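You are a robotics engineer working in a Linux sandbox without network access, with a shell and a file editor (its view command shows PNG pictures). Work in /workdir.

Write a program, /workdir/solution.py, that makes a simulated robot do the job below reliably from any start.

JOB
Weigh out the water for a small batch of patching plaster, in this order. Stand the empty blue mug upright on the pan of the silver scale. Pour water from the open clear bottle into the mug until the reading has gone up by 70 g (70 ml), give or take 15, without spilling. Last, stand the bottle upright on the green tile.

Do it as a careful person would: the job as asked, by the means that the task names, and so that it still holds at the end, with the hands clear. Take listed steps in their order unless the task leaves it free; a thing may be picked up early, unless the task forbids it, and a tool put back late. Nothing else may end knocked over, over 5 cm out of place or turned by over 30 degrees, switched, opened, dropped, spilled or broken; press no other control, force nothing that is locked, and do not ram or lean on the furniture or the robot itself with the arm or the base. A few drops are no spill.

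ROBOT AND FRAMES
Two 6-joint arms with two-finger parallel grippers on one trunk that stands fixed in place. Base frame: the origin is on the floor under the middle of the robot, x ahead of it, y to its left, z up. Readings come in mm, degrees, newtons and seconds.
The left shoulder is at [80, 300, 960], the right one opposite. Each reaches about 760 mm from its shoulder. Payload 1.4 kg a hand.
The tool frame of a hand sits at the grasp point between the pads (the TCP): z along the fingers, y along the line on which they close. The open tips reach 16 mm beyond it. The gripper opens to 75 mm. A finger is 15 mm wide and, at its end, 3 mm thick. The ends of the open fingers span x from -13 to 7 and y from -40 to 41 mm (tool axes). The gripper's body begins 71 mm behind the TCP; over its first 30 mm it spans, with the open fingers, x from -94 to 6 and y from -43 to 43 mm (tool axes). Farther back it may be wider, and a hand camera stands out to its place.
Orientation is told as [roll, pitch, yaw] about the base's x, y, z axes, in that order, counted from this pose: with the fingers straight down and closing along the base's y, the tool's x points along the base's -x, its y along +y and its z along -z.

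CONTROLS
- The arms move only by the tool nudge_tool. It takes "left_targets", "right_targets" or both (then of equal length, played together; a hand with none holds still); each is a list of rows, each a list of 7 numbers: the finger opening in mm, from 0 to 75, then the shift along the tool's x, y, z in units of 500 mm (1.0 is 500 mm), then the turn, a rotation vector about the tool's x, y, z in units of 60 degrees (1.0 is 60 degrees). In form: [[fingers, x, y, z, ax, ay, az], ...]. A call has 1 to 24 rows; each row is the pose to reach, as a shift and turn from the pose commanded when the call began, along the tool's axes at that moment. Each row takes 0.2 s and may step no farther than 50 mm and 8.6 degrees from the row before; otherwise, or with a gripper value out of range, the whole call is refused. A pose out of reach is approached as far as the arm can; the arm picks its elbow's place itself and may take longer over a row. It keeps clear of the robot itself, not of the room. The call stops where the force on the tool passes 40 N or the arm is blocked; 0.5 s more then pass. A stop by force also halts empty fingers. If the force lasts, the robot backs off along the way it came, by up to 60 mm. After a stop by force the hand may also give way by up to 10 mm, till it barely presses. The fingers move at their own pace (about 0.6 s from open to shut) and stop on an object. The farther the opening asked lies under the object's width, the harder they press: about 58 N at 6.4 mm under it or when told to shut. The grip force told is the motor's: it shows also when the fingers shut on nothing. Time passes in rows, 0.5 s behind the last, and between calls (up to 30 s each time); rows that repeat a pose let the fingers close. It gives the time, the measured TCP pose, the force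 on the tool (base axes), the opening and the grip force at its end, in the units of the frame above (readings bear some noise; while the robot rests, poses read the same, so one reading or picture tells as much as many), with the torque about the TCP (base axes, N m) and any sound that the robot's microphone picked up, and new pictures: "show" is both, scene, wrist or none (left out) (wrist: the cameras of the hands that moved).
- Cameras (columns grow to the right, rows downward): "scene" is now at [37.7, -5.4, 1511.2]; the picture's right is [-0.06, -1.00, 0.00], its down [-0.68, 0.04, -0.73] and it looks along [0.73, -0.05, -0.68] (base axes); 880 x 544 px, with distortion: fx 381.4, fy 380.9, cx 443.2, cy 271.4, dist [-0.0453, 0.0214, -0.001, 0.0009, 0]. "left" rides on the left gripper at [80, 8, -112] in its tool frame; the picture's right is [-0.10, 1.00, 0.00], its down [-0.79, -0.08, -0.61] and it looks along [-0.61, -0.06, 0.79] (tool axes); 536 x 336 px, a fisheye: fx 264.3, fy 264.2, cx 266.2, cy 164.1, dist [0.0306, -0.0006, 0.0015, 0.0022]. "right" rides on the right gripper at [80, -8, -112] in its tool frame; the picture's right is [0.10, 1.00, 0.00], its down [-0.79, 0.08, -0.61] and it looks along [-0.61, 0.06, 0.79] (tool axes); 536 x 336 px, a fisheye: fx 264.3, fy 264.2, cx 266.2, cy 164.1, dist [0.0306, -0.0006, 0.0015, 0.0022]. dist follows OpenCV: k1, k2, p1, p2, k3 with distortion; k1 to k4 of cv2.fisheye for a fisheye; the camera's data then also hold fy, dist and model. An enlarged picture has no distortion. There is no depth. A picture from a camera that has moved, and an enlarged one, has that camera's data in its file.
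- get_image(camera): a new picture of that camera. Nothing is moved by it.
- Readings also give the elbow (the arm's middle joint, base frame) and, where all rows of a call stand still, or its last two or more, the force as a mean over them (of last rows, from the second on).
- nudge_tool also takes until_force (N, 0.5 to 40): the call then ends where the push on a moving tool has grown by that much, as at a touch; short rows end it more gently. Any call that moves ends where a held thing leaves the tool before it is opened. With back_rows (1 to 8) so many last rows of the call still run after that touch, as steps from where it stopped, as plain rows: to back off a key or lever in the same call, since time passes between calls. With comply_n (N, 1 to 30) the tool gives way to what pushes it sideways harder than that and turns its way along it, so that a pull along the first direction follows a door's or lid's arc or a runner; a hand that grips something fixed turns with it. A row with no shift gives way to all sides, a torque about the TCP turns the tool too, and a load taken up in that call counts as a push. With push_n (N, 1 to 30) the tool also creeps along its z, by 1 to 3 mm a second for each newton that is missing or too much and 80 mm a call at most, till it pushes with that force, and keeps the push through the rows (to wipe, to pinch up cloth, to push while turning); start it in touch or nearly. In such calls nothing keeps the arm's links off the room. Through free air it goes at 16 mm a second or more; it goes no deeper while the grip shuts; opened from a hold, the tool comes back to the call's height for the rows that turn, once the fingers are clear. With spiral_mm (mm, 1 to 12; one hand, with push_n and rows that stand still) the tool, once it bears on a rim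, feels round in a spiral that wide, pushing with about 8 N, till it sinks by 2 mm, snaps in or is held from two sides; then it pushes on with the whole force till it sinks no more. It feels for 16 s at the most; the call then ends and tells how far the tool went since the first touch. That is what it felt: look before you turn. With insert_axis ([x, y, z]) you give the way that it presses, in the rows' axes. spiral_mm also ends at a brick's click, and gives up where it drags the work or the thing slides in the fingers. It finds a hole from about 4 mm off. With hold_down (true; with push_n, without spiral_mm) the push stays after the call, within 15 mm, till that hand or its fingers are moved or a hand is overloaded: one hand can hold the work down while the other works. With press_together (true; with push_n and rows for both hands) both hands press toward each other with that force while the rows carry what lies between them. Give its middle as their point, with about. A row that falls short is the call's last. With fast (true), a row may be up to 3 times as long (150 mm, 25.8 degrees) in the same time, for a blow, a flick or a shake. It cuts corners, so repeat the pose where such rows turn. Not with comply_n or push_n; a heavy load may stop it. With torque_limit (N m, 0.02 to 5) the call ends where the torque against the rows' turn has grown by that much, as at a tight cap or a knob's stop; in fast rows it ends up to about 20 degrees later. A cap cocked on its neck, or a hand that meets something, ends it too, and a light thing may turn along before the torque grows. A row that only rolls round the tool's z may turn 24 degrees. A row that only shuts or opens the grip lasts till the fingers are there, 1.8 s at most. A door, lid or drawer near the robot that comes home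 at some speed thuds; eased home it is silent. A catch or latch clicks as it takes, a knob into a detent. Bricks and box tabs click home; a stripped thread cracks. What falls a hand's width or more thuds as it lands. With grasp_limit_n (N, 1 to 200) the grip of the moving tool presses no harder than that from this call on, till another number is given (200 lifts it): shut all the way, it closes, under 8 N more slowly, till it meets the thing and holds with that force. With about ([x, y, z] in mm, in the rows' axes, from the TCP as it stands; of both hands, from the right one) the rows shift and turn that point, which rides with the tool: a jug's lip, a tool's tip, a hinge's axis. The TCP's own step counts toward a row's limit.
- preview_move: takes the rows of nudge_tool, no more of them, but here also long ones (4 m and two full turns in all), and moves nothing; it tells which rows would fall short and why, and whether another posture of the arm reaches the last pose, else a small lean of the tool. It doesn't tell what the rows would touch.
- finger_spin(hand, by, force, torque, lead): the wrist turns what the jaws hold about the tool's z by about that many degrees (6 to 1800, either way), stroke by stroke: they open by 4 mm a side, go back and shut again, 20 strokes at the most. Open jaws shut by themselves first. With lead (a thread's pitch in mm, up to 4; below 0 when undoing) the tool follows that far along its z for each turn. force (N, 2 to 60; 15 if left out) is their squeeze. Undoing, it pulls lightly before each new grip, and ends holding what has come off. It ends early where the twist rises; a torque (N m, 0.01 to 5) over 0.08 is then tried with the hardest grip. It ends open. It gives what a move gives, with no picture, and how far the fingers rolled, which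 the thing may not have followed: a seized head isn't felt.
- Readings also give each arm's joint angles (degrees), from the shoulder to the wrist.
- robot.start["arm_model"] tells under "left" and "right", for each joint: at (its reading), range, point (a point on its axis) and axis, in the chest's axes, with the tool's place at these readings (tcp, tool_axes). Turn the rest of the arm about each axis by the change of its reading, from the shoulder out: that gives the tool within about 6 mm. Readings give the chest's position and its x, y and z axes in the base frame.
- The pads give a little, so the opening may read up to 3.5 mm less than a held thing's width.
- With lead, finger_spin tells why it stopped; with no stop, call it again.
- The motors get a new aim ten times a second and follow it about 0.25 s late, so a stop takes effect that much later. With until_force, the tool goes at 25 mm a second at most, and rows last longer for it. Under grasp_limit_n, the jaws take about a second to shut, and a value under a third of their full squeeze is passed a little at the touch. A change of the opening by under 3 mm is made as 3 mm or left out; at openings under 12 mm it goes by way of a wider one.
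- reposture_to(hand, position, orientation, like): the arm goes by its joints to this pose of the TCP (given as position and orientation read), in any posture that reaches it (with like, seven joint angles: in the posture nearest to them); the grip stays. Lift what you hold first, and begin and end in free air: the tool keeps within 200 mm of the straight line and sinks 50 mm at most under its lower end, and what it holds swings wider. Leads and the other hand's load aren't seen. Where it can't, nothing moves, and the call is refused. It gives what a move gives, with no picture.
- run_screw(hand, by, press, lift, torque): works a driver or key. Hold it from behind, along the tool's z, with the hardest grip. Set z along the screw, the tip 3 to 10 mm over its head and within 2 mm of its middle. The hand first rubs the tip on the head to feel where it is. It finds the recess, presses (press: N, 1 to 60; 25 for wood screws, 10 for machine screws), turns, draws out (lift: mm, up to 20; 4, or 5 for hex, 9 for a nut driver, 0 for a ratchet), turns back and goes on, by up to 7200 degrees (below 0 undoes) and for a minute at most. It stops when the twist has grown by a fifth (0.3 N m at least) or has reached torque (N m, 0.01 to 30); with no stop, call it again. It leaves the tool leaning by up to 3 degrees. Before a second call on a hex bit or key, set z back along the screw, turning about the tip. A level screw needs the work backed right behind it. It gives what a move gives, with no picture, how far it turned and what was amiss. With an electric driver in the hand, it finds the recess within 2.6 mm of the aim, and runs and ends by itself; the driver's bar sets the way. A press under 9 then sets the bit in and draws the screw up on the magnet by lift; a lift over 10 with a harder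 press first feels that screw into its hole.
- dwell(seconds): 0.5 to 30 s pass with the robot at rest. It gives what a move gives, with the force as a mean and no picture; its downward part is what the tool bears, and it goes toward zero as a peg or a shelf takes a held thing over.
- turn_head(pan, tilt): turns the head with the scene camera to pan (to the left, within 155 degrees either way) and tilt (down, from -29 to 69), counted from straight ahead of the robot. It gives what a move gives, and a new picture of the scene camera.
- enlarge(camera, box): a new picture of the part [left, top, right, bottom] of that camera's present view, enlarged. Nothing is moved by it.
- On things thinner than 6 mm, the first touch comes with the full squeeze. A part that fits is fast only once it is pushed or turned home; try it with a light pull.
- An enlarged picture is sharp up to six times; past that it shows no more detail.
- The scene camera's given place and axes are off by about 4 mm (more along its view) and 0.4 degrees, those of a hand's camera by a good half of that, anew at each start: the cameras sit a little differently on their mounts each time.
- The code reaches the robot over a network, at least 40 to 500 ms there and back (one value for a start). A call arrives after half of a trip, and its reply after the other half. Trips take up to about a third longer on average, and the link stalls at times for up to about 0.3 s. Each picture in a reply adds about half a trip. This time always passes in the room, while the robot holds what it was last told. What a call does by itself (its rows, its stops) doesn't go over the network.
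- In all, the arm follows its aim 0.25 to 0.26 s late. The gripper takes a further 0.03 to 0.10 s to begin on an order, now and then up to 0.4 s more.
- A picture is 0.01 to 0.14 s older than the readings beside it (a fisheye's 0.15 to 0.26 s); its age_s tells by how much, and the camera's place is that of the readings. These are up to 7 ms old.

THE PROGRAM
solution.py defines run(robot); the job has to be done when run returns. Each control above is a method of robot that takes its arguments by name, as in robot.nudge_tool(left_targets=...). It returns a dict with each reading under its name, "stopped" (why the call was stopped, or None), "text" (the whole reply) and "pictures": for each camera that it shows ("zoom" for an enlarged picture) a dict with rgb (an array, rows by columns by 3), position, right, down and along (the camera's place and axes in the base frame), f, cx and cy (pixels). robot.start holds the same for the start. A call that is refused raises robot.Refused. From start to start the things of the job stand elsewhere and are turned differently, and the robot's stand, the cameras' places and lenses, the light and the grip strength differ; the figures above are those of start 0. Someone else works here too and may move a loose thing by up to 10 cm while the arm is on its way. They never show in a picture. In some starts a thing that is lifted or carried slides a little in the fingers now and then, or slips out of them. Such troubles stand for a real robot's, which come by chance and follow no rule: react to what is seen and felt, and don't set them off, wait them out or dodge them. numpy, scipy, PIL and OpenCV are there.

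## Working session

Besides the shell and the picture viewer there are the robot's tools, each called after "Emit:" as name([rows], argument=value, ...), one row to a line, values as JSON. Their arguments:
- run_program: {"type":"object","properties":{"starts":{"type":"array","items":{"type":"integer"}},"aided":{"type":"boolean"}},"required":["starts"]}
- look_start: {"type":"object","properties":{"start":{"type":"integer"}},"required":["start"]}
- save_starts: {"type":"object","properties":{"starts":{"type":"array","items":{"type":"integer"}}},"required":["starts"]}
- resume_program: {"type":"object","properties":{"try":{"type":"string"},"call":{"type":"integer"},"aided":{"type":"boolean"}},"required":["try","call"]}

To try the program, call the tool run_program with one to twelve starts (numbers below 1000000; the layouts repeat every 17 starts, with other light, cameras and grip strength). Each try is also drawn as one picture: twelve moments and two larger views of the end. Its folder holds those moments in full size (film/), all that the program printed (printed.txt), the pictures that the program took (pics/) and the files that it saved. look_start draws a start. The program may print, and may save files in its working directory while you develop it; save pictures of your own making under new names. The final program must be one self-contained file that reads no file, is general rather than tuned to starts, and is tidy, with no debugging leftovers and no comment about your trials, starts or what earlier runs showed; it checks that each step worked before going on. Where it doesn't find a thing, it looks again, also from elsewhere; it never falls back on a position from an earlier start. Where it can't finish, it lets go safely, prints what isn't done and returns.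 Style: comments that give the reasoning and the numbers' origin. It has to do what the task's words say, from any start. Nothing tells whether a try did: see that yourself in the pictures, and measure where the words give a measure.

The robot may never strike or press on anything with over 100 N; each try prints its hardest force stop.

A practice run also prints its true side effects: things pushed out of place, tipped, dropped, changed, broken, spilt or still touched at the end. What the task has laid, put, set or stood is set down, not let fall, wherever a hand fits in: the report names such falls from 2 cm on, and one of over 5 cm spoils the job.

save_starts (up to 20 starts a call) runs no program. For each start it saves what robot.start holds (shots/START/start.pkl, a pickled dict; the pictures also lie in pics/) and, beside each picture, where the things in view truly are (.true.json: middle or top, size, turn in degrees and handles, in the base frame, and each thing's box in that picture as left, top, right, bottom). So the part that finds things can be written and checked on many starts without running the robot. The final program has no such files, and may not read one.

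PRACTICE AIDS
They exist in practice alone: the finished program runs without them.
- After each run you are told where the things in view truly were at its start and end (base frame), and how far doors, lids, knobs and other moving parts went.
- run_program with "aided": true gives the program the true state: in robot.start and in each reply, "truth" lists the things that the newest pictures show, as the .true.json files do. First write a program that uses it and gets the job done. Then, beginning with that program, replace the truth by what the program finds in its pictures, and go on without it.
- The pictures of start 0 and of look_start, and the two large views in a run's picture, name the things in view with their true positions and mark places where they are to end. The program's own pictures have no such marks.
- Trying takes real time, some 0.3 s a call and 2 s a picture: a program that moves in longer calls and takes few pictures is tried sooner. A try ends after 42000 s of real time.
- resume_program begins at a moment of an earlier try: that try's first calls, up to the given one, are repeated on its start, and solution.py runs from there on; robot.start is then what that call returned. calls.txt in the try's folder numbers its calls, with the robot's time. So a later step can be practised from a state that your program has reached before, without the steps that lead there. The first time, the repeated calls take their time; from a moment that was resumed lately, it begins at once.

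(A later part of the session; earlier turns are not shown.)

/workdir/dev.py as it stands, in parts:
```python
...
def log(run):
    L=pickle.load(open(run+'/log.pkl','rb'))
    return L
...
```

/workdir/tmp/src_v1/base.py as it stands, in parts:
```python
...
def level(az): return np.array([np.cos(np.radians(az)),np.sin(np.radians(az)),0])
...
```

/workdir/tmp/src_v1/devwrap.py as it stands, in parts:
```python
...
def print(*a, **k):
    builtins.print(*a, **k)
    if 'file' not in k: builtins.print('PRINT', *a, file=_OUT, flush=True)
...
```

```bash
cd /workdir && python t_grip.py | grep -v ^020; cat > t_carry.py <<'E'
import sys
from lib import *
for r in sys.argv[1:]:
    L=log(r);o=[]
    for l in L:
        if l.get('fits') and 'place_mug/place/check_hold' in l['tag']:
            T=l['truth']['mug'];o.append('%.0f/%d'%(T['foot_top_z'][0]-913,T['tilt']))
    sd=[l for l in L if 'place_mug/place/set_down' in l['tag']]
    T=L[-1]['truth']
    print(r[5:],'lowest over pan/tilt',' '.join(o),'| z',[round(l['read']['left_position'][2]) for l in sd],'w',sd[0]['read']['left_width'],'off',(np.array(T['mug']['centre'])-19*level(T['mug']['yaw'])-T['tint scale pan']['top'])[:2])
E
python t_carry.py runs/021_*; sed -n '/lift\/fingers/,/withdraw/p' runs/021_start206/dev.txt | grep -v Display | cut -c1-165 | sed 's/next_step.//'
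```

```text
021:157 dip 35 w 9.3 F50 tcp [  1. -35.  83.] hdl 107 (1,-2|3) (1,-2|3) (1,-2|3) 
021:204 dip 40 w 9.2 F58 tcp [-2. 36. 83.] hdl -167 (-0,-2|2) (-0,-2|3) (1,-14|2) 
021:205 dip 35 w 11.6 F56 tcp [-3. 35. 82.] hdl 174 (-1,-7|2) (-1,-7|2) (-1,-7|2) 
021:206 dip 27 w 9.8 F60 tcp [-1. 37. 90.] hdl 40 (0,-6|6) (0,-6|5) (0,-7|5) 
021:300 dip 34 w 10.5 F53 tcp [-3. 36. 82.] hdl -11 (-0,-1|3) (-0,-1|2) (0,-4|2) 
021:301 dip 40 w 8.7 F52 tcp [ -0. -36.  81.] hdl 133 (-0,-4|3) (0,-4|3) (0,-4|3) 
021:304 dip 35 w 10.6 F59 tcp [ -1. -36.  81.] hdl 66 (-0,-1|5) (-0,-2|5) (-1,-12|3) 
021:308 dip 27 w 9.0 F60 tcp [ 2. 35. 88.] hdl 29 (-1,-1|3) (-1,-1|3) (-1,-2|3) 
021_start157 lowest over pan/tilt -7/3 20/1 18/4 14/3 | z [1002, 998, 990, 990, 989, 988, 992] w 8.6 off [-17.   -5.2]
021_start204 lowest over pan/tilt -3/2 18/1 -4/11 1/10 -6/7 0/8 | z [997, 994, 994, 994, 994, 994, 994, 994, 993] w 6.4 off [ 9.  -3.7]
021_start205 lowest over pan/tilt -13/8 18/0 -5/7 4/9 | z [1000, 994, 989, 990, 989, 989, 989, 989, 988, 988] w 8.4 off [-0.   5.3]
021_start206 lowest over pan/tilt -7/7 18/1 -1/6 0/7 6/8 | z [1015, 1010, 1010, 1010, 1009, 1009, 1010, 1008, 1012] w 7.2 off [-13.7   0.2]
021_start300 lowest over pan/tilt -4/1 16/1 16/9 16/8 12/8 | z [998, 995, 991, 989, 989, 989, 988, 988] w 9.2 off [-7.  -2.8]
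021_start301 lowest over pan/tilt -9/4 15/1 15/2 15/1 | z [1016, 1013, 1008, 1004, 1004, 1004, 1004, 1004] w 7.5 off [8.9 2.6]
021_start304 lowest over pan/tilt -4/2 17/0 1/12 11/9 -3/8 -3/8 10/8 | z [1010, 1010, 1011, 1011, 1010, 1011, 1010, 1011] w 6.9 off [-20.1   1.1]
021_start308 lowest over pan/tilt -7/3 15/1 5/4 8/4 | z [1015, 1012, 1007, 1008, 1008, 1007, 1007, 1008, 1006, 1006] w 8.6 off [-15.  -3.]
24 t 37.8 pick_mug/lift/fingers l 5 [532.4 207.4 981.9] F [0.7 0.2 0.4] w 9.8 60.1 q [117.  -6.  85.  -4.]
25 t 39.6 pick_mug/lift/bear l 5 [537.7 208.4 988. ] F [ 0.8  0.5 -0.6] w 7.4 60.3 q [118.  -9.  86.  -4.]
26 t 41.3 pick_mug/lift/move l 4 [ 536.5  208.1 1000.9] F [ 1.9  0.  -5.1] w 7.2 60.1 q [114.  -3.  86.  -4.]
    27 lift/insist_on_hold/check_hold/zoom Mug [543.7 172.8 910.3] axis [-5.9  0.1] tilt 5.9 q 0.95 err [ 7.7  0.3 -4.5] truetilt 7
    29 place/check_hold/zoom Mug [543.7 172.9 910.4] axis [-5.9  0.1] tilt 5.9 q 0.95 err [ 7.8  0.3 -4.3] truetilt 7
30 t 44.5 place_mug/place/settle/move l 4 [ 546.   207.6 1029.7] F [-4.9  1.7 -5.2] w 7.2 59.6 q [99. 14. 87. -5.]
31 t 46.0 place_mug/place/settle/move l 3 [ 546.9  205.6 1020.7] F [-2.8  0.8 -3. ] w 7.2 60.0 q [99. 14. 88. -5.]
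    32 place/check_hold/zoom Mug [543.9 173.6 928. ] axis [ 0.5 -2. ] tilt 2.1 q 0.91 err [ 8.2  0.3 -3.6] truetilt 1
33 t 50.9 place_mug/place/move l 18 [ 641.4  -45.8 1010.8] F [ 5.9 -2.9 -1.1] w 7.2 60.0 q [35. 27. 89. -4.]
    35 place/check_hold/zoom Mug [637.4 -79.6 918.8] axis [-5.9  0.9] tilt 5.9 q 0.91 err [ 8.9 -0.9 -0.9] truetilt 6
36 t 53.2 place_mug/place/settle/move l 1 [ 640.3  -46.3 1009.6] F [13.1 -8.6  0.4] w 7.2 60.0 q [42. 22. 88. -4.]
37 t 54.2 place_mug/place/settle/move l 1 [ 634.3  -47.8 1009.1] F [12.2 -6.9  0.6] w 7.2 60.2 q [43. 22. 88. -3.]
38 t 55.3 place_mug/place/settle/move l 1 [ 633.4  -47.1 1010.8] F [ 3.9 -2.1 -3.5] w 7.2 59.7 q [43. 23. 88. -3.]
39 t 56.4 place_mug/place/settle/move l 1 [ 633.5  -46.9 1011.4] F [-4.1  3.6 -7. ] w 7.2 59.9 q [42. 23. 88. -3.]
    40 place/check_hold/zoom Mug [628.2 -83.9 921.2] axis [-5.5  2.6] tilt 6.1 q 0.90 err [ 9.1 -1.2  0.4] truetilt 7
41 t 58.0 place_mug/place/settle/move l 1 [ 634.1  -47.3 1019.2] F [ 8.  -4.6 -1.1] w 7.2 59.5 q [42. 23. 88. -4.]
42 t 59.0 place_mug/place/settle/move l 1 [ 634.8  -46.  1018.2] F [ 1.9 -0.8 -2.4] w 7.2 60.0 q [43. 22. 88. -4.]
    43 place/check_hold/zoom Mug [631.4 -81.9 927.4] axis [-6.6  2.4] tilt 7.1 q 0.90 err [ 9.3  0.7 -0.5] truetilt 8
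44 t 60.8 place_mug/place/set_down l 2 [ 634.5  -45.7 1014.8] F [ 8.  -4.6 -0.9] w 7.2 59.7 q [44. 21. 88. -4.]
45 t 62.0 place_mug/place/set_down l 2 [ 634.1  -45.6 1009.7] F [ 6.7 -4.  -0.6] w 7.2 60.1 q [46. 20. 88. -4.]
46 t 63.3 place_mug/place/set_down l 2 [ 634.5  -45.6 1009.5] F [ 8.  -5.3 -0.4] w 7.2 60.1 q [47. 19. 88. -4.]
47 t 64.5 place_mug/place/set_down l 2 [ 634.6  -46.  1009.7] F [ 9.8 -4.9  0.4] w 7.2 59.9 q [48. 17. 88. -4.]
48 t 65.8 place_mug/place/set_down l 2 [ 635.   -46.2 1009.4] F [ 7.8 -4.5  0.2] w 7.2 59.9 q [49. 16. 88. -4.]
49 t 67.0 place_mug/place/set_down l 2 [ 636.2  -47.  1009.4] F [ 7.9 -4.6  0.8] w 7.2 60.2 q [50. 15. 88. -4.]
50 t 68.2 place_mug/place/set_down l 2 [ 636.3  -47.4 1009.7] F [13.9 -7.7  1.7] w 7.2 59.8 q [52. 13. 88. -4.]
51 t 69.9 place_mug/place/set_down/bear l 4 [ 634.4  -45.1 1008.5] F [ 5.1 -2.7 -0.5] w 7.2 60.4 q [51. 15. 88. -4.]
52 t 71.9 place_mug/place/set_down/fingers l 5 [ 633.7  -45.9 1012.2] F [ 3.8 -3.4  0. ] w 40.3 0.1 q [51. 15. 88. -4.]
53 t 73.9 place_mug/place/withdraw/move l 6 [ 627.9  -43.  1074.4] F [-7.5  4.2 -2.7] w 40.3 0.1 q [34. 30. 88. -4.]
```

```bash
cd /workdir && ls && cat src/p4_job.py && cat src/p5_run.py && cat build.sh
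```

```text
__pycache__
build.sh
calib.py
dev.py
ends.py
kin_test.py
lib.py
mont.py
pics
runs
shots
solution.py
src
start0
summ.py
t_bot.py
t_carry.py
t_dip.py
t_find.py
t_first.py
t_grip.py
t_hold.py
t_look.py
t_move.py
t_mug.py
t_q.py
t_reach.py
t_wb.py
t_wb2.py
tab.py
tags.py
tmp
# ---------------------------------------------------------------- the job

WANTED_G, ALLOWED_G = 70, 15
ROUNDS = 14                         # the job takes three; the rest are for fresh attempts
STREAM_G = 2                        # what the falling stream's push adds to the reading

# Slack for the fits: mm along x, y, z, then degrees about x, y. The head camera's axes are good
# to half a degree; those of a hand's camera only to the degrees by which the arm's readings err.
STANDING = (40, 40, 8, 0.4, 0.4)
FIRST_LOOK = (30, 30, 30, 5, 5)
NEXT_LOOK = (15, 15, 15, 1.5, 1.5)
GOOD_FIT = 0.4                      # share of edges; false fits stay well under this

# The hand with its jaws on the bottle (tool frame): the outer edges of the body, of the fingers'
# roots, which are 27 mm thick, and of their tips; then the camera. And rings round the bottle.
HAND_POINTS = np.array(
    [[x, side * y, z]
     for end, y, z in ((-94, 45, -101), (-94, 56, -67), (-65, 56, -43), (-13, 33, 16))
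     for x in np.linspace(end, 6, 6) for side in (-1, 1)]
    + [[x, y, z] for x in (70, 105) for y in (-25, 10) for z in (-100, -140)], float)
BOTTLE_POINTS = np.array([r * level(a) + h * UP for a in range(0, 360, 20) for r, h in (
    (BOTTLE_R, 0), (BOTTLE_R, 45), (BOTTLE_R, 90), (BOTTLE_R, 112), (BOTTLE_R, 135), (23, 157),
    (MOUTH_R, 178), (MOUTH_R, BOTTLE_H))])

DRY_TILT = 54.0                     # only a bottle filled to its shoulder would run at this tilt
LAST_TILT = 108.0                   # the bottle runs empty, and the wrist's roll nears its end


def upright(pose, azimuth):
    """A frame at a round thing's foot: z along its axis, x towards azimuth."""
    return Pose(pose.p, swing(UP, pose.axis) @ turn(UP * azimuth))


def along_fingers(hold):
    """The same pose of a round thing in the tool frame, with its x towards the fingertips."""
    x = unit(Z - hold.axis[2] * hold.axis)
    return Pose(hold.p, np.column_stack([x, np.cross(hold.axis, x), hold.axis]))


class Load:
    """What a hand holds. It was taken from home, which the head had placed at seen_by_head.

    Their difference, misread, turns other places that the head sees into the arm's readings.
    """

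    def __init__(self, arm, thing, home, seen_by_head):
        self.arm, self.thing, self.home = arm, thing, home
        self.hold = along_fingers(arm.pose.inverse() @ home)        # in the tool frame
        self.taken = self.hold
        self.misread = home.p - seen_by_head.p

    @property
    def slipped(self):
        """Has it moved by clearly more than the pads' give and the fits' scatter explain?"""
        middle = self.thing.middle
        return (norm(self.hold(middle) - self.taken(middle)) > 16
                or angle_between(self.hold.axis, self.taken.axis) > 2 * self.thing.play[4])

    def stand(self, foot):
        """A truly upright frame at foot, in line with the arm, as the arm would read it."""
        bearing = self.arm.bearing(foot)
        up = turn(UP * (bearing - self.arm.bearing(self.home.p))) @ self.home.axis
        return upright(Pose(foot, swing(UP, up)), bearing)

    def hand_for(self, foot):
        return self.arm.flattened(self.stand(foot) @ self.hold.inverse(), foot)


class Job:
    def __init__(self, robot):
        self.link = Link(robot)
        self.head = Camera(self.link, "scene")
        self.left, self.right = Arm(self.link, "left"), Arm(self.link, "right")
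        self.worktop = WORKTOP
        self.display = self.mug = self.tile = None      # as the head sees them
        self.empty = None           # the scale's reading with the empty mug
        self.likely = [1000 * Mug.kg]                   # what that reading may be expected to be
        self.poured, self.drained = 0, False
        self.pending, self.over = "the mug isn't on the scale", False

    # ------------------------------------------------------------ finding things

    @property
    def pan(self):
        return self.display(PAN_FROM_DISPLAY)

    def foot_height(self, thing):
        return self.worktop + {Display: SCALE_H, Tile: TILE[2]}.get(thing, 0.0)

    def inspect(self, thing, guess):
        """The head's close look at a thing that stands near guess; None if it isn't there."""
        picture = self.head.zoom(guess(thing.middle), thing.size)
        if thing in (Mug, Bottle):
            pose, share = locate(picture, thing, guess, (30, 30, 0), STANDING)
            return pose if share > GOOD_FIT else None
        size = TILE if thing is Tile else DISPLAY
        reach = [thing.size] * 2
        starts = [guess] + green_rectangles(picture, size, guess.p, reach, thing.size / 110)
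        pose, share = best_fit(picture, thing, starts[:3], STANDING)
        return pose if share > 0.6 else None        # any green band matches two sides of four

    def candidates(self, picture, thing):
        centre = np.array([560.0, 0.0, self.foot_height(thing)])
        reach = (330, 660, 0)           # all of the worktop that the arms can reach
        if thing in (Tile, Display):
            return green_rectangles(picture, TILE if thing is Tile else DISPLAY, centre, reach, 2)
        shifts = grid(4, *reach)
        scores = search(picture, thing, Pose(centre), shifts)
        return [Pose(centre + shift) for shift in peaks(scores, shifts, 4, 50)]

    def spot(self, picture, thing):
        poses = (self.inspect(thing, guess) for guess in self.candidates(picture, thing)[:4])
        return next(filter(None, poses), None)

    def find(self, thing, known=None):
        """Look where it was known to be; else search the worktop, from several directions."""
        pose = known and self.inspect(thing, known)
        for pan, tilt in ((0, 48), (25, 45), (-25, 45), (0, 58)):
            pose = pose or self.spot(self.head.point(pan, tilt), thing)
        if not pose:
            raise Lost(f"the {thing.name} isn't to be seen standing on the worktop")
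        return pose

    def keep_track(self, thing, known):
        """The same with an arm over it: a thing that shows nowhere else is still under that."""
        return self.inspect(thing, known) or self.spot(self.head.wide(), thing) or known

    def look(self, arm, thing, guess, first=False):
        """The thing as the hand's camera sees it, which is how it lies to the fingers.

        The head's and the hand's views differ by up to 15 mm across and 40 mm in height, and
        one look from the next by a few mm. Any more, and someone has moved the thing.
        """
        slack, rise, jump = (FIRST_LOOK, 48, 24) if first else (NEXT_LOOK, 15, 14)
        enough = GOOD_FIT if first else 0.7 * GOOD_FIT      # close up, the hand shades the thing
        picture = arm.camera.zoom(guess(thing.middle), (1.0 if first else 0.8) * thing.size)
        pose, share = locate(picture, thing, guess, (42, 42, rise), slack)
        if share < enough or norm(flat(pose(thing.middle) - guess(thing.middle))) > jump:
            raise Lost(f"the {thing.name} isn't where it was seen")
        return pose, picture

    def weigh(self):
        """The scale's reading once it is steady."""
        before = None
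        for _ in range(8):
            grams = grams_in(self.head.zoom(self.display.p, Display.size), self.display)
            if None not in (grams, before) and abs(grams - before) <= 1:
                return grams
            before = grams
            self.link.call("dwell", seconds=0.7)
        raise Lost("the scale shows no steady reading")

    # ------------------------------------------------------------ taking and setting down

    def approach(self, arm, thing, pose, azimuth, stations):
        """Go through the stations (hand pose in the thing's frame, tolerance), looking at each."""
        for station, tolerance in stations:
            for _ in range(4):
                arm.settle(upright(pose, azimuth) @ station, 0.8 * tolerance)
                pose, _ = self.look(arm, thing, pose)
                if arm.near(upright(pose, azimuth) @ station, tolerance, tolerance):
                    break
            else:
                if not arm.near(upright(pose, azimuth) @ station, 2 * tolerance, 2 * tolerance):
                    raise Lost(f"the {arm.side} hand can't get to the {thing.name}")
        return pose

    def lift(self, load):
        arm = load.arm
        arm.fingers(0, grasp_limit_n=load.thing.squeeze)
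        if not self.grips(load):
            raise Lost(f"the fingers missed the {load.thing.name}")
        arm.load = load
        arm.bear(load.thing.kg)
        arm.move(arm.pose + 30 * UP, step=10)
        self.insist_on_hold(load)

    @staticmethod
    def grips(load):
        narrowest, widest = load.thing.gripped
        return narrowest < load.arm.width < widest

    def check_hold(self, load):
        """See how the load lies in the fingers now, for it may have slid; gives its pose."""
        hand, thing = load.arm.pose, load.thing
        if not self.grips(load):
            raise Lost(f"the {thing.name} has left the fingers")
        guess = hand @ load.hold
        picture = load.arm.camera.zoom(guess(thing.middle), 0.75 * thing.size)
        pose, share = refine(picture, thing, guess, thing.play)
        if share < 0.55:
            # Things slide downward, the bottle as far as to its neck.
            slid = locate(load.arm.camera.wide(), thing, guess - 36 * UP, (30, 30, 60), thing.play)
            if slid[1] > share + 0.15:
                pose, share = slid
        if share > GOOD_FIT:
            load.hold = along_fingers(hand.inverse() @ pose)
        return hand @ load.hold

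    def insist_on_hold(self, load):
        self.check_hold(load)
        if load.slipped:
            raise Lost(f"the {load.thing.name} has slid in the fingers")

    def place(self, load, whither):
        """Stand the load on the point that whither() gives, as the arm reads it, and let go.

        It travels level, 20 mm over that point or at its present height. That is twice what
        sag and lean take away, and a short fall does least harm if it slips.
        """
        arm, gap = load.arm, 20
        for _ in range(4):
            target, foot = whither(), self.check_hold(load).p
            if norm(flat(foot - target)) < 15:
                break
            height = max(foot[2], target[2] + gap) * UP
            arm.settle(load.hand_for(flat(foot) + height), 5, step=8)
            self.check_hold(load)
            arm.move(load.hand_for(flat(target) + height), step=20)
        for _ in range(3):
            arm.settle(load.hand_for(target + gap * UP), 2.5)
            error = self.check_hold(load).p - (target + gap * UP)
            if norm(error) < 5:
                break
        self.set_down(load, gap + error[2])
        self.withdraw(arm)

    @staticmethod
    def set_down(load, gap):
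        """Lower the load by about gap, until the hand no longer follows, and let go of it.

        Friction hides so light a touch in the force, but the soft wrist shows it in the height.
        """
        arm = load.arm
        expected, short = arm.pose.p[2] - gap, 0
        for _ in range(int(gap / 4) + 14):
            before = arm.pose.p[2]
            arm.command([arm.aim - 2 * UP, arm.aim - 4 * UP])
            short = short + 1 if before - arm.pose.p[2] < 1.6 else 0
            if short >= (2 if arm.pose.p[2] < expected + 8 else 5):
                break
        arm.bear(-0.7 * load.thing.kg)
        arm.fingers(load.thing.released)
        arm.load = None

    def withdraw(self, arm):
        """Take the empty hand away from what it was at, and park it."""
        if arm.near(arm.parked(), 30, 10):
            return
        back = -level(arm.bearing(arm.pose.p))
        # The left hand has a finger inside the mug, the right one has both round the bottle.
        clear = arm.pose + (50 * UP if arm is self.left else 55 * back + 25 * UP)
        arm.move(clear, step=12)
        rise = max(self.worktop + 200 - clear.p[2], 0)
        room = np.clip(norm(flat(clear.p - arm.base)) - 300, 0, 110)
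        arm.move(clear + rise * UP + room * back, arm.parked())

    def stand_by(self):
        """Stand what a hand still holds where it was taken from, and park both hands."""
        for arm, opening in ((self.left, Mug.released), (self.right, Bottle.released)):
            if arm.load and self.grips(arm.load):
                home = arm.load.home.p
                self.place(arm.load, lambda: home)
            elif arm.opening == 0:
                arm.fingers(opening)
            arm.load = None
            self.withdraw(arm)

    def clear_the_view(self):
        """The hands may start lower than the worktop's things, so they rise before they swing."""
        for arm in (self.left, self.right):
            now = arm.pose
            raised = Pose([*now.p[:2], max(now.p[2], self.worktop + 130)],
                          turn(-20 * level(arm.bearing(now.p) + 90)) @ now.R)
            arm.move(raised, arm.parked(), step=40, degrees=7.5)

    # ------------------------------------------------------------ the mug

    @staticmethod
    def pinch(dip, side):
        """The hand's pose on the mug's left (1) or right (-1) wall, one finger inside.

        The mug is wider than the jaws open. A flat finger can't go deep: it would meet the rim.
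        """
        tip_depth = min(28.0, 42 * np.tan(np.radians(dip)))
        axes = hand_axes(0, dip)
        return Pose([-2, side * (MUG_WALL_R - 1), MUG_H - tip_depth - (axes @ [7, 0, 16])[2]], axes)

    @staticmethod
    def side_without_handle(picture, mug):
        frame = upright(mug, azimuth_of(mug.p - picture.eye))
        blue = np.float32(picture.blue()[0] > 0.15)
        left, right = (lookup(blue, picture.project(frame(
            [[0, side * y, z] for y in range(46, 78, 2) for z in range(25, 86, 4)]))).mean()
            for side in (1, -1))
        return -1 if left > right + 0.03 else 1

    def steepest_pinch(self, foot):
        """The greatest dip at which the left hand reaches a mug 20 mm over foot."""
        arm = self.left
        frame = upright(Pose(foot + 20 * UP), arm.bearing(foot))
        return max((dip for dip in range(15, 60)
                    if arm.stretch(frame @ self.pinch(dip, 1)) < arm.LONGEST), default=15)

    def mug_spot(self):
        """The pan's middle, or up to 14 mm nearer where that lies at the end of an arm's reach.

        The left hand holds the mug well to 670 mm from its shoulder, the right one pours to 725.
        """
        left, right = (norm(flat(self.pan - arm.base)) for arm in (self.left, self.right))
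        return self.pan - np.clip(max(left - 640, right - 690), 0, 14) * X

    def pick_mug(self):
        arm = self.left
        # The steeper the hand, the deeper its hold. At the mug, 10 degrees are spared for the
        # readings' error; at the pan none, for there the mug may lean by as much as it lands.
        dip = np.clip(min(self.steepest_pinch(self.mug.p) - 10,
                          max(self.steepest_pinch(self.mug_spot()), 27)), 20, 40)
        lookout = (upright(self.mug, arm.bearing(self.mug.p))
                   @ Pose([-115, 0, MUG_H + 30], hand_axes(0, max(dip, 30))))
        arm.opening = 54.0
        arm.move(lookout + 60 * UP, lookout)
        mug, picture = self.look(arm, Mug, self.mug, first=True)
        pinch = self.pinch(dip, self.side_without_handle(picture, mug))
        mug = self.approach(arm, Mug, mug, arm.bearing(mug.p),
                            [(pinch + [-25, 0, 40], 4), (pinch, 2.5)])
        self.lift(Load(arm, Mug, mug, self.mug))

    def place_mug(self):
        def pan():
            self.display = self.keep_track(Display, self.display)
            return self.mug_spot() + self.left.load.misread

        self.place(self.left.load, pan)

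    def mug_is_on_pan(self):
        """The pan is 140 mm wide, so the mug's foot is wholly on it up to 30 mm off its middle."""
        self.display = self.find(Display, self.display)
        self.worktop = self.display.p[2] - SCALE_H
        self.mug = self.find(Mug, Pose(self.pan))
        return norm(flat(self.mug.p - self.pan)) < 30

    # ------------------------------------------------------------ the bottle

    def pick_bottle(self, bottle):
        arm = self.right
        grip = Pose([3, 0, BOTTLE_GRIP_HEIGHT], hand_axes(0, BOTTLE_DIP))
        azimuth = arm.bearing(bottle.p)
        back = np.clip(norm(flat(bottle.p - arm.base)) - 240, 70, 150)
        lookout = upright(bottle, azimuth) @ (grip + [-back, 0, 35])
        arm.opening = 75.0
        arm.move(lookout + 50 * UP, lookout)
        seen, _ = self.look(arm, Bottle, bottle, first=True)
        seen = self.approach(arm, Bottle, seen, arm.bearing(seen.p),
                             [(grip + [-70, 0, 5], 3), (grip + [-35, 0, 0], 2.5), (grip, 3)])
        self.lift(Load(arm, DentedBottle, seen, bottle))

    def pouring_pose(self, mug, tilt):
        """The hand's pose with the bottle tilted to the left and its lip over the mug.

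        The lip stays 12 mm short of the middle, since the stream falls ahead of it. It is as
        low as lets bottle and gripper pass 12 mm over the rim and the handle (88 mm round).
        """
        bottle = Pose(np.zeros(3), turn(-X * tilt))
        hand = bottle @ self.right.load.hold.inverse()
        lip = bottle(BOTTLE_H * UP + MOUTH_R * Y)
        shift = -np.interp(tilt, (0, DRY_TILT), (100, 12)) * Y - lip
        points = np.vstack([bottle(BOTTLE_POINTS), hand(HAND_POINTS)]) + shift
        outside = np.maximum(np.linalg.norm(flat(points), axis=1) - 88, 0)
        lowest = np.maximum(MUG_H + 12 - 2.5 * outside, 45)
        return (upright(mug, self.right.bearing(mug.p))
                @ (hand + shift + np.max(lowest - points[:, 2]) * UP))

    def tilt_to(self, mug, tilt, extra=0.0):
        """Roll along the pouring path, 15 degrees a second; extra is added clearance."""
        now = angle_between((self.right.pose @ self.right.load.hold).axis, mug.axis)
        tilts = np.linspace(now, tilt, int(abs(tilt - now) / 3) + 2)[1:]
        start = self.right.pose.p - self.pouring_pose(mug, now).p
        self.right.follow([self.pouring_pose(mug, t) + (1 - s) * start + s * extra * UP
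                           for t, s in zip(tilts, np.linspace(0, 1, len(tilts) + 1)[1:])])

    def watch(self):
        """Grams poured so far, from one picture that also shows that the mug has stayed put."""
        picture = self.head.zoom((self.display.p + self.mug(MUG_H * UP)) / 2, 95)
        mug, share = refine(picture, Mug, self.mug, STANDING)
        if share < 0.25 or norm(flat(mug.p - self.mug.p)) > 10:
            raise Lost("the mug isn't where it stood")
        grams = grams_in(picture, self.display)
        return None if grams is None else grams - self.empty

    def trickle(self, mug, tilt):
        """Tilt on by degrees until the amount is reached or the reading is in doubt.

        A lying bottle has some 90 cm2 of surface, so a degree more frees up to 20 g, which
        run out over two or three seconds.
        """
        arm = self.right
        poured, then, stalled = self.poured, self.link.readings["time_s"], 0
        while stalled < 4:
            target = self.pouring_pose(mug, tilt)
            arm.move(target)
            if norm(flat(arm.pose.p - target.p)) > MUG_R - 15:      # the wall, and half a stream
                raise Lost("the bottle's lip isn't over the mug")
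            before, poured = poured, self.watch()
            if poured is None:                      # the digits blur as they change
                poured = self.watch()
            if poured is None or poured < before - 10:
                break
            period = self.link.readings["time_s"] - then
            rate, then = max(poured - before, 0) / period, then + period
            # Half a period to the next reading, and the link's delay, which lengthens the period.
            if poured + rate * (period - 0.5) >= WANTED_G + STREAM_G:
                break
            if rate < 3:
                self.insist_on_hold(arm.load)
            step = np.clip((WANTED_G - poured - 2.5 * rate) / 25, 0.4 if rate < 2 else 0, 1)
            tilt = min(tilt + (2 if tilt < 74 and rate < 1 else step * (rate < 8)), LAST_TILT)
            stalled = stalled + 1 if tilt == LAST_TILT and rate < 0.5 else 0
        self.drained = stalled > 0
        return tilt

    def pour(self):
        arm, load = self.right, self.right.load
        self.display = self.keep_track(Display, self.display)
        self.mug = self.keep_track(Mug, self.mug)
        if norm(flat(self.mug.p - self.pan)) > 35:
            raise Lost("the mug is no longer on the pan")
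        mug = load.stand(self.mug.p + load.misread)
        arm.move(arm.pose + 30 * UP, step=15)
        self.insist_on_hold(load)
        arm.move(self.pouring_pose(mug, 0) + 15 * UP, step=20)
        self.insist_on_hold(load)
        try:
            # From here on the hand's camera sees the mug, and so tells where the lip really is.
            self.tilt_to(mug, DRY_TILT, 15)
            mug, _ = self.look(arm, Mug, mug, first=True)
            self.insist_on_hold(load)
            arm.settle(self.pouring_pose(mug, DRY_TILT), 4)
            mug, _ = self.look(arm, Mug, mug)
            tilt = DRY_TILT
            for _ in range(5):
                tilt = self.trickle(mug, tilt)
                tilt = max(tilt - 8, DRY_TILT)
                self.tilt_to(mug, tilt, 6)
                self.poured = self.weigh() - self.empty
                if self.poured > WANTED_G - 8 or self.poured < -10 or self.drained:
                    break
        finally:
            if self.grips(load):
                self.tilt_to(mug, DRY_TILT)         # the last drops still fall into the mug
                self.tilt_to(mug, 0, 15)

    def place_bottle(self):
        def tile():
            self.tile = self.keep_track(Tile, self.tile)
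            return self.tile.p + self.right.load.misread

        self.place(self.right.load, tile)

    def bottle_is_on_tile(self, bottle):
        """Its standing ring, 28 mm in radius, has to be wholly on the tile."""
        offset = self.tile.inverse()(bottle.p)
        return abs(offset[0]) < TILE[0] / 2 - 32 and abs(offset[1]) < TILE[1] / 2 - 29

    # ------------------------------------------------------------ the whole

    def next_step(self):
        """See what is still to do, with both hands empty and parked, and do it."""
        self.stand_by()
        self.pending = "the mug isn't on the scale"
        if not self.mug_is_on_pan():
            self.pick_mug()
            self.place_mug()
            return
        self.pending = "the water isn't weighed out"
        grams = self.weigh()
        if self.empty is None:
            # A display may stick at a passing value as the hand lets go. So any reading but the
            # mug's own weight counts only if it comes again after the mug is set down anew.
            if all(abs(grams - other) > 3 for other in self.likely):
                self.pick_mug()
                self.place_mug()
                self.likely.append(grams)
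                return
            self.empty = grams
        self.poured = grams - self.empty
        self.tile = self.find(Tile, self.tile)
        wanting = self.poured < WANTED_G - ALLOWED_G + 3 and not self.drained
        if not wanting:
            self.pending = "the bottle isn't on the tile"
        bottle = self.find(Bottle, Pose(self.tile.p))
        if self.bottle_is_on_tile(bottle) and not wanting:
            right = abs(self.poured - WANTED_G) <= ALLOWED_G
            self.pending = None if right else f"the mug holds {self.poured} g of water"
            self.over = True
            return
        self.pick_bottle(bottle)
        if wanting:
            self.pour()
        self.place_bottle()


def run(robot):
    job = Job(robot)
    for step in [job.clear_the_view] + ROUNDS * [job.next_step] + 3 * [job.stand_by]:
        try:
            step()
        except (Lost, robot.Refused) as trouble:
            print(f"Looking afresh, because {trouble}.")
        if job.over:
            break
    if job.pending:
        print(f"Not done: {job.pending}.")
    else:
        print(f"Done: {job.poured} g of water, from {job.empty} g to {job.empty + job.poured} g.")
#!/bin/bash
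cd /workdir; cat src/p[1-4]*.py ${1:-src/p5_run.py} src/devwrap.py > solution.py; python -m py_compile solution.py
```

```bash
cd /workdir && cat src/p3_robot.py && cat src/exp_mug.py && cat t_carry.py && cat t_grip.py
```

```text
# ---------------------------------------------------------------- the robot

class Lost(Exception):
    """A thing isn't where it was seen, or has left the fingers; the step starts anew."""


class Link:
    """The robot's controls, with the newest value of every reading."""

    def __init__(self, robot):
        self.robot = robot
        self.readings = dict(robot.start)

    def call(self, control, **arguments):
        reply = getattr(self.robot, control)(**arguments)
        self.readings.update(reply)
        return reply


class Camera:
    """The head's camera, or the one that rides on arm."""

    def __init__(self, link, name, arm=None):
        self.link, self.name, self.arm = link, name, arm
        self.gains = white_balance(link.robot.start["pictures"][name]["rgb"])
        self.remember(link.robot.start)

    def remember(self, reply):
        self.last = Picture(reply["pictures"][self.name], self.gains)
        self.hand = self.arm.pose if self.arm else None
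        return self.last

    def wide(self):
        return self.remember(self.link.call("get_image", camera=self.name))

    def point(self, pan, tilt):
        return self.remember(self.link.call("turn_head", pan=pan, tilt=tilt))

    def zoom(self, point, radius):
        """An enlargement round a point; the whole picture if that lies out of view."""
        if self.arm:
            point = (self.hand @ self.arm.pose.inverse())(point)
        centre, half = self.last.project(point), radius * self.last.pixels_per_mm(point)
        size = np.array(self.last.rgb.shape[1::-1]) - 1
        low, high = np.clip(centre - half, 0, size), np.clip(centre + half, 0, size)
        if not self.last.contains(centre):
            return self.wide()
        box = [int(v) for v in (*low, *high)]
        reply = self.link.call("enlarge", camera=self.name, box=box)
        return Picture(reply["pictures"]["zoom"], self.gains)


def between(a, b, step, degrees):
    """Poses on the straight way from a to b, eased at both ends, in steps of at most that."""
    rotvec = rotvec_of(b.R @ a.R.T)
    count = max(1, int(np.ceil(1.3 * max(norm(b.p - a.p) / step, norm(rotvec) / degrees))))
    t = np.arange(1, count + 1) / count
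    return [Pose(a.p + s * (b.p - a.p), turn(s * rotvec) @ a.R)
            for s in 0.4 * t + 0.6 * t * t * (3 - 2 * t)]


class Arm:
    """One arm. All its poses are as it reads them, which is also how its camera sees things.

    Its joints are soft, so the pose commanded (aim) and the pose read differ by sag and
    friction. Each move keeps the present difference, and repeating a move removes the rest.
    """
    WRIST_STIFFNESS = 5.0           # N m/rad: 300 g in the level hand bend it by some 6 degrees
    LONGEST = 508.0                 # shoulder to wrist pitch joint; the links add up to 516

    def __init__(self, link, side):
        self.link, self.side = link, side
        self.outward = 1 if side == "left" else -1
        self.opening = 75.0
        self.aim = self.pose
        self.load = None
        self.camera = Camera(link, side, self)
        model = link.readings["arm_model"][side]
        points = np.array(model["point"])
        self.pitch_joint = np.array(model["tool_axes"]) @ (points[4] - model["tcp"])
        self.shoulder_offset = norm(flat(points[1] - points[0]))
        self.base = np.r_[points[0, :2], points[1, 2]] + link.readings["chest position"]

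    @property
    def pose(self):
        angles = self.link.readings[self.side + "_orientation"]
        R = Rotation.from_euler("xyz", angles, degrees=True).as_matrix() @ np.diag([-1, 1, -1])
        return Pose(self.link.readings[self.side + "_position"], R)

    @property
    def width(self):
        return self.link.readings[self.side + "_width"]

    def bearing(self, point):
        return azimuth_of(point - self.base)

    def wrist(self, pose):
        """Place and axis of the wrist's pitch joint, 74 mm behind its yaw joint."""
        yaw_joint = pose(self.pitch_joint + 74 * Z)
        axis = level(self.bearing(yaw_joint) + 90)
        return yaw_joint - 74 * unit(pose.axis - (pose.axis @ axis) * axis), axis

    def stretch(self, pose):
        """How far the wrist would be from the shoulder with the hand at pose."""
        joint, axis = self.wrist(pose)
        return norm(joint - self.base - self.shoulder_offset * np.cross(axis, UP))

    def within_reach(self, pose):
        while self.stretch(pose) > self.LONGEST:
            pose = pose - level(self.bearing(pose.p))
        return pose

    def flattened(self, pose, pivot):
        """The pose with the fingers up to 10 degrees nearer level, if that brings it in reach."""
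        lift = turn(-level(self.bearing(pivot) + 90))
        for _ in range(10):
            if self.stretch(pose) > self.LONGEST - 3:
                pose = pose.turned(lift, pivot)
        return pose

    def command(self, aims, **options):
        """Play these commanded poses. Raises Lost if the robot broke off."""
        for first in range(0, len(aims), 24):
            part = aims[first:first + 24]
            steps = [self.aim.inverse() @ aim for aim in part]
            rows = [[self.opening, *(s.p / 500).tolist(), *(rotvec_of(s.R) / 60).tolist()]
                    for s in steps]
            reply = self.link.call("nudge_tool", **{self.side + "_targets": rows}, **options)
            self.aim = part[-1]
            if reply["stopped"]:
                self.aim = self.pose
                raise Lost(f"the {self.side} arm stopped: {reply['stopped']}")

    def follow(self, poses):
        """Go through the poses, a row each; more where a row's 50 mm or 8.6 degrees won't do."""
        now = self.pose
        shift, twist = self.aim.p - now.p, self.aim.R @ now.R.T
        aims = [Pose(pose.p + shift, twist @ pose.R) for pose in map(self.within_reach, poses)]
        legs = zip([self.aim, *aims], aims)
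        self.command([row for a, b in legs for row in between(a, b, 48, 8.3)])

    def move(self, *targets, step=30.0, degrees=6.0):
        """Go straight from target to target, by step mm in each 0.2 s."""
        stops = [self.pose, *targets]
        self.follow([pose for a, b in zip(stops, targets) for pose in between(a, b, step, degrees)])

    def near(self, target, mm, degrees):
        now = self.pose
        return norm(now.p - target.p) < mm and norm(rotvec_of(now.R @ target.R.T)) < degrees

    def settle(self, target, mm=2.0, step=15.0):
        target = self.within_reach(target)
        for _ in range(4):
            if self.near(target, mm, 0.5 * mm):
                break
            self.move(target, step=step)

    def fingers(self, opening, **options):
        """Five rows at rest give the jaws the second that they need."""
        self.opening = float(opening)
        self.command([self.aim] * 5, **options)

    def bear(self, kg):
        """Tense the wrist for this much more load, so that the hand doesn't droop under it."""
        joint, axis = self.wrist(self.pose)
        torque = 9.81e-3 * kg * norm(flat(self.pose.p - joint))
        lift = turn(-axis * np.degrees(torque / self.WRIST_STIFFNESS))
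        self.command(between(self.aim, self.aim.turned(lift, joint), 8, 2))

    def parked(self):
        """Drawn in and swung outward, where it hides nothing from the head."""
        bearing = 45 * self.outward
        return Pose(self.base + 300 * level(bearing) + 160 * UP, hand_axes(bearing, 35))




def run(robot):
    job = Job(robot)
    job.clear_the_view()
    for k in range(6):
        try:
            job.stand_by()
            if job.mug_is_on_pan():
                print("on pan", job.weigh())
                break
            job.pick_mug()
            job.place_mug()
        except Lost as trouble:
            print(str(trouble)[:70])
            if "standing" in str(trouble):
                break
import sys
from lib import *
for r in sys.argv[1:]:
    L=log(r);o=[]
    for l in L:
        if l.get('fits') and 'place_mug/place/check_hold' in l['tag']:
            T=l['truth']['mug'];o.append('%.0f/%d'%(T['foot_top_z'][0]-913,T['tilt']))
    sd=[l for l in L if 'place_mug/place/set_down' in l['tag']]
    T=L[-1]['truth']
    print(r[5:],'lowest over pan/tilt',' '.join(o),'| z',[round(l['read']['left_position'][2]) for l in sd],'w',sd[0]['read']['left_width'],'off',(np.array(T['mug']['centre'])-19*level(T['mug']['yaw'])-T['tint scale pan']['top'])[:2])
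import glob,sys
from lib import *
# per mug grasp: dip, width, force, tcp in the true mug frame, handle angle, turn in the fingers later
for r in sorted(glob.glob('runs/01[3-6]_*')+glob.glob('runs/02*')):
    try: L=log(r)
    except Exception: continue
    for i,l in enumerate(L):
        if l['tag'].endswith('pick_mug/lift/fingers') and l['truth']:
            h=pose_in(l,'left');T=l['truth']['mug']
            f=[x for x in L[:i] if x.get('fits')][-1]['fits'][-1];m=Pose(f[1],f[2])
            fr=upright(m,azimuth_of(h.axis));hh=fr.inverse()@h
            dip=-np.degrees(np.arcsin(hh.axis[2]));t0=(h.inverse()@m)
            out=[];ev=''
            for x in L[i+1:]:
                if 'fingers' in x['tag']: break
                if x['read'].get('stopped'): ev+=' STOP'
                if x.get('fits') and x['fits'][-1][0]=='Mug' and 'check_hold' in x['tag']:
                    g=max(x['fits'],key=lambda f:f[3]);t=hand_at(L,x['n'],'left').inverse()@Pose(g[1],g[2])
                    rv=rotvec_of(swing(t0.axis,t.axis));out.append('(%.0f,%.0f|%.0f)'%(rv[0],rv[1],norm(t(95*UP)-t0(95*UP))))
            print(r[5:].replace('_start',':'),'dip %.0f'%dip,'w',l['read']['left_width'],'F%.0f'%l['read']['left_grip_force'],'tcp',np.round(hh.p),'hdl %.0f'%wrap(T['yaw']-azimuth_of(h.axis)),' '.join(out[::2][:2]+out[-1:]),ev)
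```

```bash
cd /workdir && ls runs | tail -30 && cat lib.py && cat > t_sag.py <<'EOF'
import sys
from lib import *
for r in sys.argv[1:]:
    L=log(r);print(r)
    for l in L:
        if 'place_mug/place' in l['tag'] and 'set_down' not in l['tag'] and 'withdraw' not in l['tag'] and l.get('truth') and 'mug' in l['truth']:
            T=l['truth']['mug'];rd=l['read']
            if 'left_position' in rd:
                print('  ',l['n'],l['tag'].split('place_mug/')[1][:40].ljust(40),rd['left_position'],rd['left_orientation'],'low %.0f tilt %.0f'%(T['foot_top_z'][0]-913,T['tilt']))
EOF
python t_sag.py runs/021_start204 runs/021_start304 runs/021_start206
```

```text
016_start206
016_start207
016_start208
016_start209
016_start210
016_start211
017_start205
018_start205
019_start300
019_start301
019_start302
019_start303
019_start304
019_start305
019_start306
019_start307
019_start308
019_start309
019_start310
019_start311
020_start300
020_start301
021_start157
021_start204
021_start205
021_start206
021_start300
021_start301
021_start304
021_start308
import numpy as np,glob
exec(''.join(open(f).read() for f in sorted(glob.glob('/workdir/src/p[1-4]*.py'))))
from dev import *
ONE=np.ones(3,np.float32)
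np.set_printoptions(precision=1, suppress=True, linewidth=200)
def pose_in(l,side):
    r=l['read'];R=Rotation.from_euler('xyz',r[side+'_orientation'],degrees=True).as_matrix()@np.diag([-1,1,-1]);return Pose(r[side+'_position'],R)
class FakeRobot:
    def __init__(s,n):
        import pickle
        s.start=pickle.load(open(f'/workdir/shots/{n}/start.pkl','rb'))
def display_of(L):
    l=[l for l in L if any(f[0]=='Display' for f in l.get('fits',[]))][-1]
    f=max((f for f in l['fits'] if f[0]=='Display'),key=lambda f:f[3]);return Pose(f[1],f[2])
def hand_at(L,n,side):
    for l in L[:n][::-1]:
        if side+'_orientation' in l['read']: return pose_in(l,side)
def overlay(run,ns,cols=4,w=340,out='tmp/a.png'):
    L=log(run) if isinstance(run,str) else run;ims=[];lab=[]
    for n in ns:
        l=L[n-1];p=Picture(pic_of(l),ONE)
        if l.get('fits'):
            f=max(l['fits'],key=lambda f:f[3]);ims.append(draw(p,globals()[f[0]],Pose(f[1],f[2]),k=1));lab.append('%d q%.2f'%(n,f[3]))
        else: ims.append(p.data['rgb']);lab.append(n)
    sheet(ims,cols,w,out,lab)
runs/021_start204
   28 place/settle/move                        [541.5, 283.2, 1005.1] [-0.8, -44.4, -5.6] low 18 tilt 1
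   30 place/move                               [609.8, 85.7, 999.9] [-0.1, -43.5, -24.1] low -4 tilt 11
   33 place/settle/move                        [608.9, 85.0, 1004.3] [1.1, -42.3, -27.4] low 1 tilt 10
   35 place/move                               [598.1, 88.0, 994.5] [0.9, -40.3, -27.4] low -6 tilt 8
   38 place/settle/move                        [594.6, 87.7, 998.3] [1.1, -40.0, -28.2] low -2 tilt 7
   39 place/settle/move                        [594.7, 87.2, 1006.4] [1.4, -41.1, -28.6] low 4 tilt 8
   40 place/settle/move                        [595.1, 87.8, 1005.9] [1.2, -41.1, -28.2] low 4 tilt 8
   41 place/settle/move                        [595.0, 87.7, 1000.8] [1.2, -40.9, -28.2] low 0 tilt 8
runs/021_start304
   22 place/settle/move                        [539.7, 202.0, 1025.3] [1.9, -54.4, -8.9] low 21 tilt 1
   23 place/settle/move                        [540.6, 202.6, 1019.5] [2.8, -53.3, -9.8] low 17 tilt 0
   25 place/move                               [641.7, 22.3, 1015.6] [5.4, -56.0, -26.8] low 1 tilt 12
   28 place/settle/move                        [632.2, 26.4, 1016.9] [1.6, -53.2, -22.7] low 4 tilt 9
   29 place/settle/move                        [631.4, 29.4, 1024.8] [0.6, -53.2, -21.3] low 11 tilt 9
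   31 place/move                               [628.3, 26.3, 1010.2] [0.9, -51.8, -21.9] low -3 tilt 8
   34 place/settle/move                        [624.4, 22.1, 1022.9] [0.6, -52.7, -21.9] low 9 tilt 9
   35 place/settle/move                        [623.6, 21.6, 1026.9] [0.6, -52.9, -22.0] low 13 tilt 9
   36 place/settle/move                        [624.8, 21.8, 1024.2] [0.5, -52.8, -21.9] low 11 tilt 9
   37 place/settle/move                        [625.4, 21.6, 1011.1] [0.6, -51.9, -22.0] low -3 tilt 8
   39 place/settle/move                        [626.4, 22.0, 1027.6] [0.4, -53.2, -21.8] low 13 tilt 9
   40 place/settle/move                        [625.3, 21.0, 1009.8] [0.9, -51.8, -22.2] low -3 tilt 8
   41 place/settle/move                        [624.6, 23.0, 1023.1] [0.7, -52.5, -22.1] low 10 tilt 8
   42 place/settle/move                        [624.5, 22.7, 1023.4] [0.7, -52.5, -22.1] low 10 tilt 8
runs/021_start206
   30 place/settle/move                        [546.0, 207.6, 1029.7] [3.6, -57.0, -18.4] low 26 tilt 2
   31 place/settle/move                        [546.9, 205.6, 1020.7] [4.3, -55.8, -18.8] low 18 tilt 1
   33 place/move                               [641.4, -45.8, 1010.8] [7.2, -61.7, -40.0] low -1 tilt 6
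   36 place/settle/move                        [640.3, -46.3, 1009.6] [6.6, -63.1, -39.9] low -3 tilt 8
   37 place/settle/move                        [634.3, -47.8, 1009.1] [4.3, -62.4, -38.0] low -3 tilt 7
   38 place/settle/move                        [633.4, -47.1, 1010.8] [4.1, -62.3, -38.0] low -1 tilt 7
   39 place/settle/move                        [633.5, -46.9, 1011.4] [4.3, -62.4, -38.0] low 0 tilt 7
   41 place/settle/move                        [634.1, -47.3, 1019.2] [5.3, -63.3, -38.9] low 7 tilt 8
   42 place/settle/move                        [634.8, -46.0, 1018.2] [6.0, -63.3, -39.7] low 6 tilt 8
```

```bash
cd /workdir && diff tmp/src_v1/p4_job.py src/p4_job.py; grep -n "WORKTOP\|SCALE_H\|MUG_H\|MUG_R\b" src/p1_geom.py src/p2_vision.py | head -20
```

```text
208,209c208,209
<         It travels level, 30 mm over that point or at its present height: 18 mm for the
<         scale's edge would be the least, and a short fall does least harm if it slips.
---
>         It travels level, 20 mm over that point or at its present height. That is twice what
>         sag and lean take away, and a short fall does least harm if it slips.
211c211
<         arm, gap = load.arm, 18
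---
>         arm, gap = load.arm, 20
216,218c216,219
<             height = max(foot[2], target[2] + 30) * UP
<             arm.move(load.hand_for(flat(foot) + height), load.hand_for(flat(target) + height),
<                      step=20)
---
>             height = max(foot[2], target[2] + gap) * UP
>             arm.settle(load.hand_for(flat(foot) + height), 5, step=8)
>             self.check_hold(load)
>             arm.move(load.hand_for(flat(target) + height), step=20)
296a298,312
>     def steepest_pinch(self, foot):
>         """The greatest dip at which the left hand reaches a mug 20 mm over foot."""
>         arm = self.left
>         frame = upright(Pose(foot + 20 * UP), arm.bearing(foot))
>         return max((dip for dip in range(15, 60)
>                     if arm.stretch(frame @ self.pinch(dip, 1)) < arm.LONGEST), default=15)
> 
>     def mug_spot(self):
>         """The pan's middle, or up to 14 mm nearer where that lies at the end of an arm's reach.
> 
>         The left hand holds the mug well to 670 mm from its shoulder, the right one pours to 725.
>         """
>         left, right = (norm(flat(self.pan - arm.base)) for arm in (self.left, self.right))
>         return self.pan - np.clip(max(left - 640, right - 690), 0, 14) * X
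> 
299,304c315,318
<         # The steepest hand that reaches both places, with 12 degrees to spare for sag and swing.
<         for dip in range(40, 15, -5):
<             if all(arm.stretch(upright(Pose(foot + 30 * UP), arm.bearing(foot))
<                                @ self.pinch(dip + 12, 1)) < arm.LONGEST - 8
<                    for foot in (self.mug.p, self.pan)):
<                 break
---
>         # The steeper the hand, the deeper its hold. At the mug, 10 degrees are spared for the
>         # readings' error; at the pan none, for there the mug may lean by as much as it lands.
>         dip = np.clip(min(self.steepest_pinch(self.mug.p) - 10,
>                           max(self.steepest_pinch(self.mug_spot()), 27)), 20, 40)
318,320c332
<             # The right hand can pour up to 725 mm from its shoulder; near that, every mm helps.
<             way = flat(self.right.base - self.pan)
<             return self.pan + np.clip(norm(way) - 690, 0, 12) * unit(way) + self.left.load.misread
---
>             return self.mug_spot() + self.left.load.misread
src/p1_geom.py:19:WORKTOP = 895.0                     # only where searches begin: the fits measure the height
src/p1_geom.py:20:MUG_H, MUG_R, MUG_FOOT_R = 95.0, 40.0, 38.0   # it tapers from the rim to the foot
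src/p1_geom.py:26:SCALE_H = 18.0
src/p2_vision.py:112:    inside = on_wall(MUG_R - 1, (-62, -45, -20, 20, 45, 62), (30, 50, 70, 88))
src/p2_vision.py:113:    outside = ([[0, s * (MUG_R + 7), h] for s in (-1, 1) for h in (40, 60, 85)]
src/p2_vision.py:114:               + on_wall(MUG_R, (-50, -25, 0, 25, 50), (MUG_H + 8,)))
src/p2_vision.py:118:        parts = [flanks(eye, np.interp(h, (10, 90), (MUG_FOOT_R, MUG_R)), [h])
src/p2_vision.py:121:                  arc(eye, MUG_WALL_R, MUG_H, (1, -0.5) if eye[2] > MUG_H + 30 else (0, -1), 30)]
src/p2_vision.py:122:        if eye[2] > MUG_H + 60:
src/p2_vision.py:123:            parts.append(arc(eye, MUG_WALL_R, MUG_H, (1, 0), 10, far=True))
```

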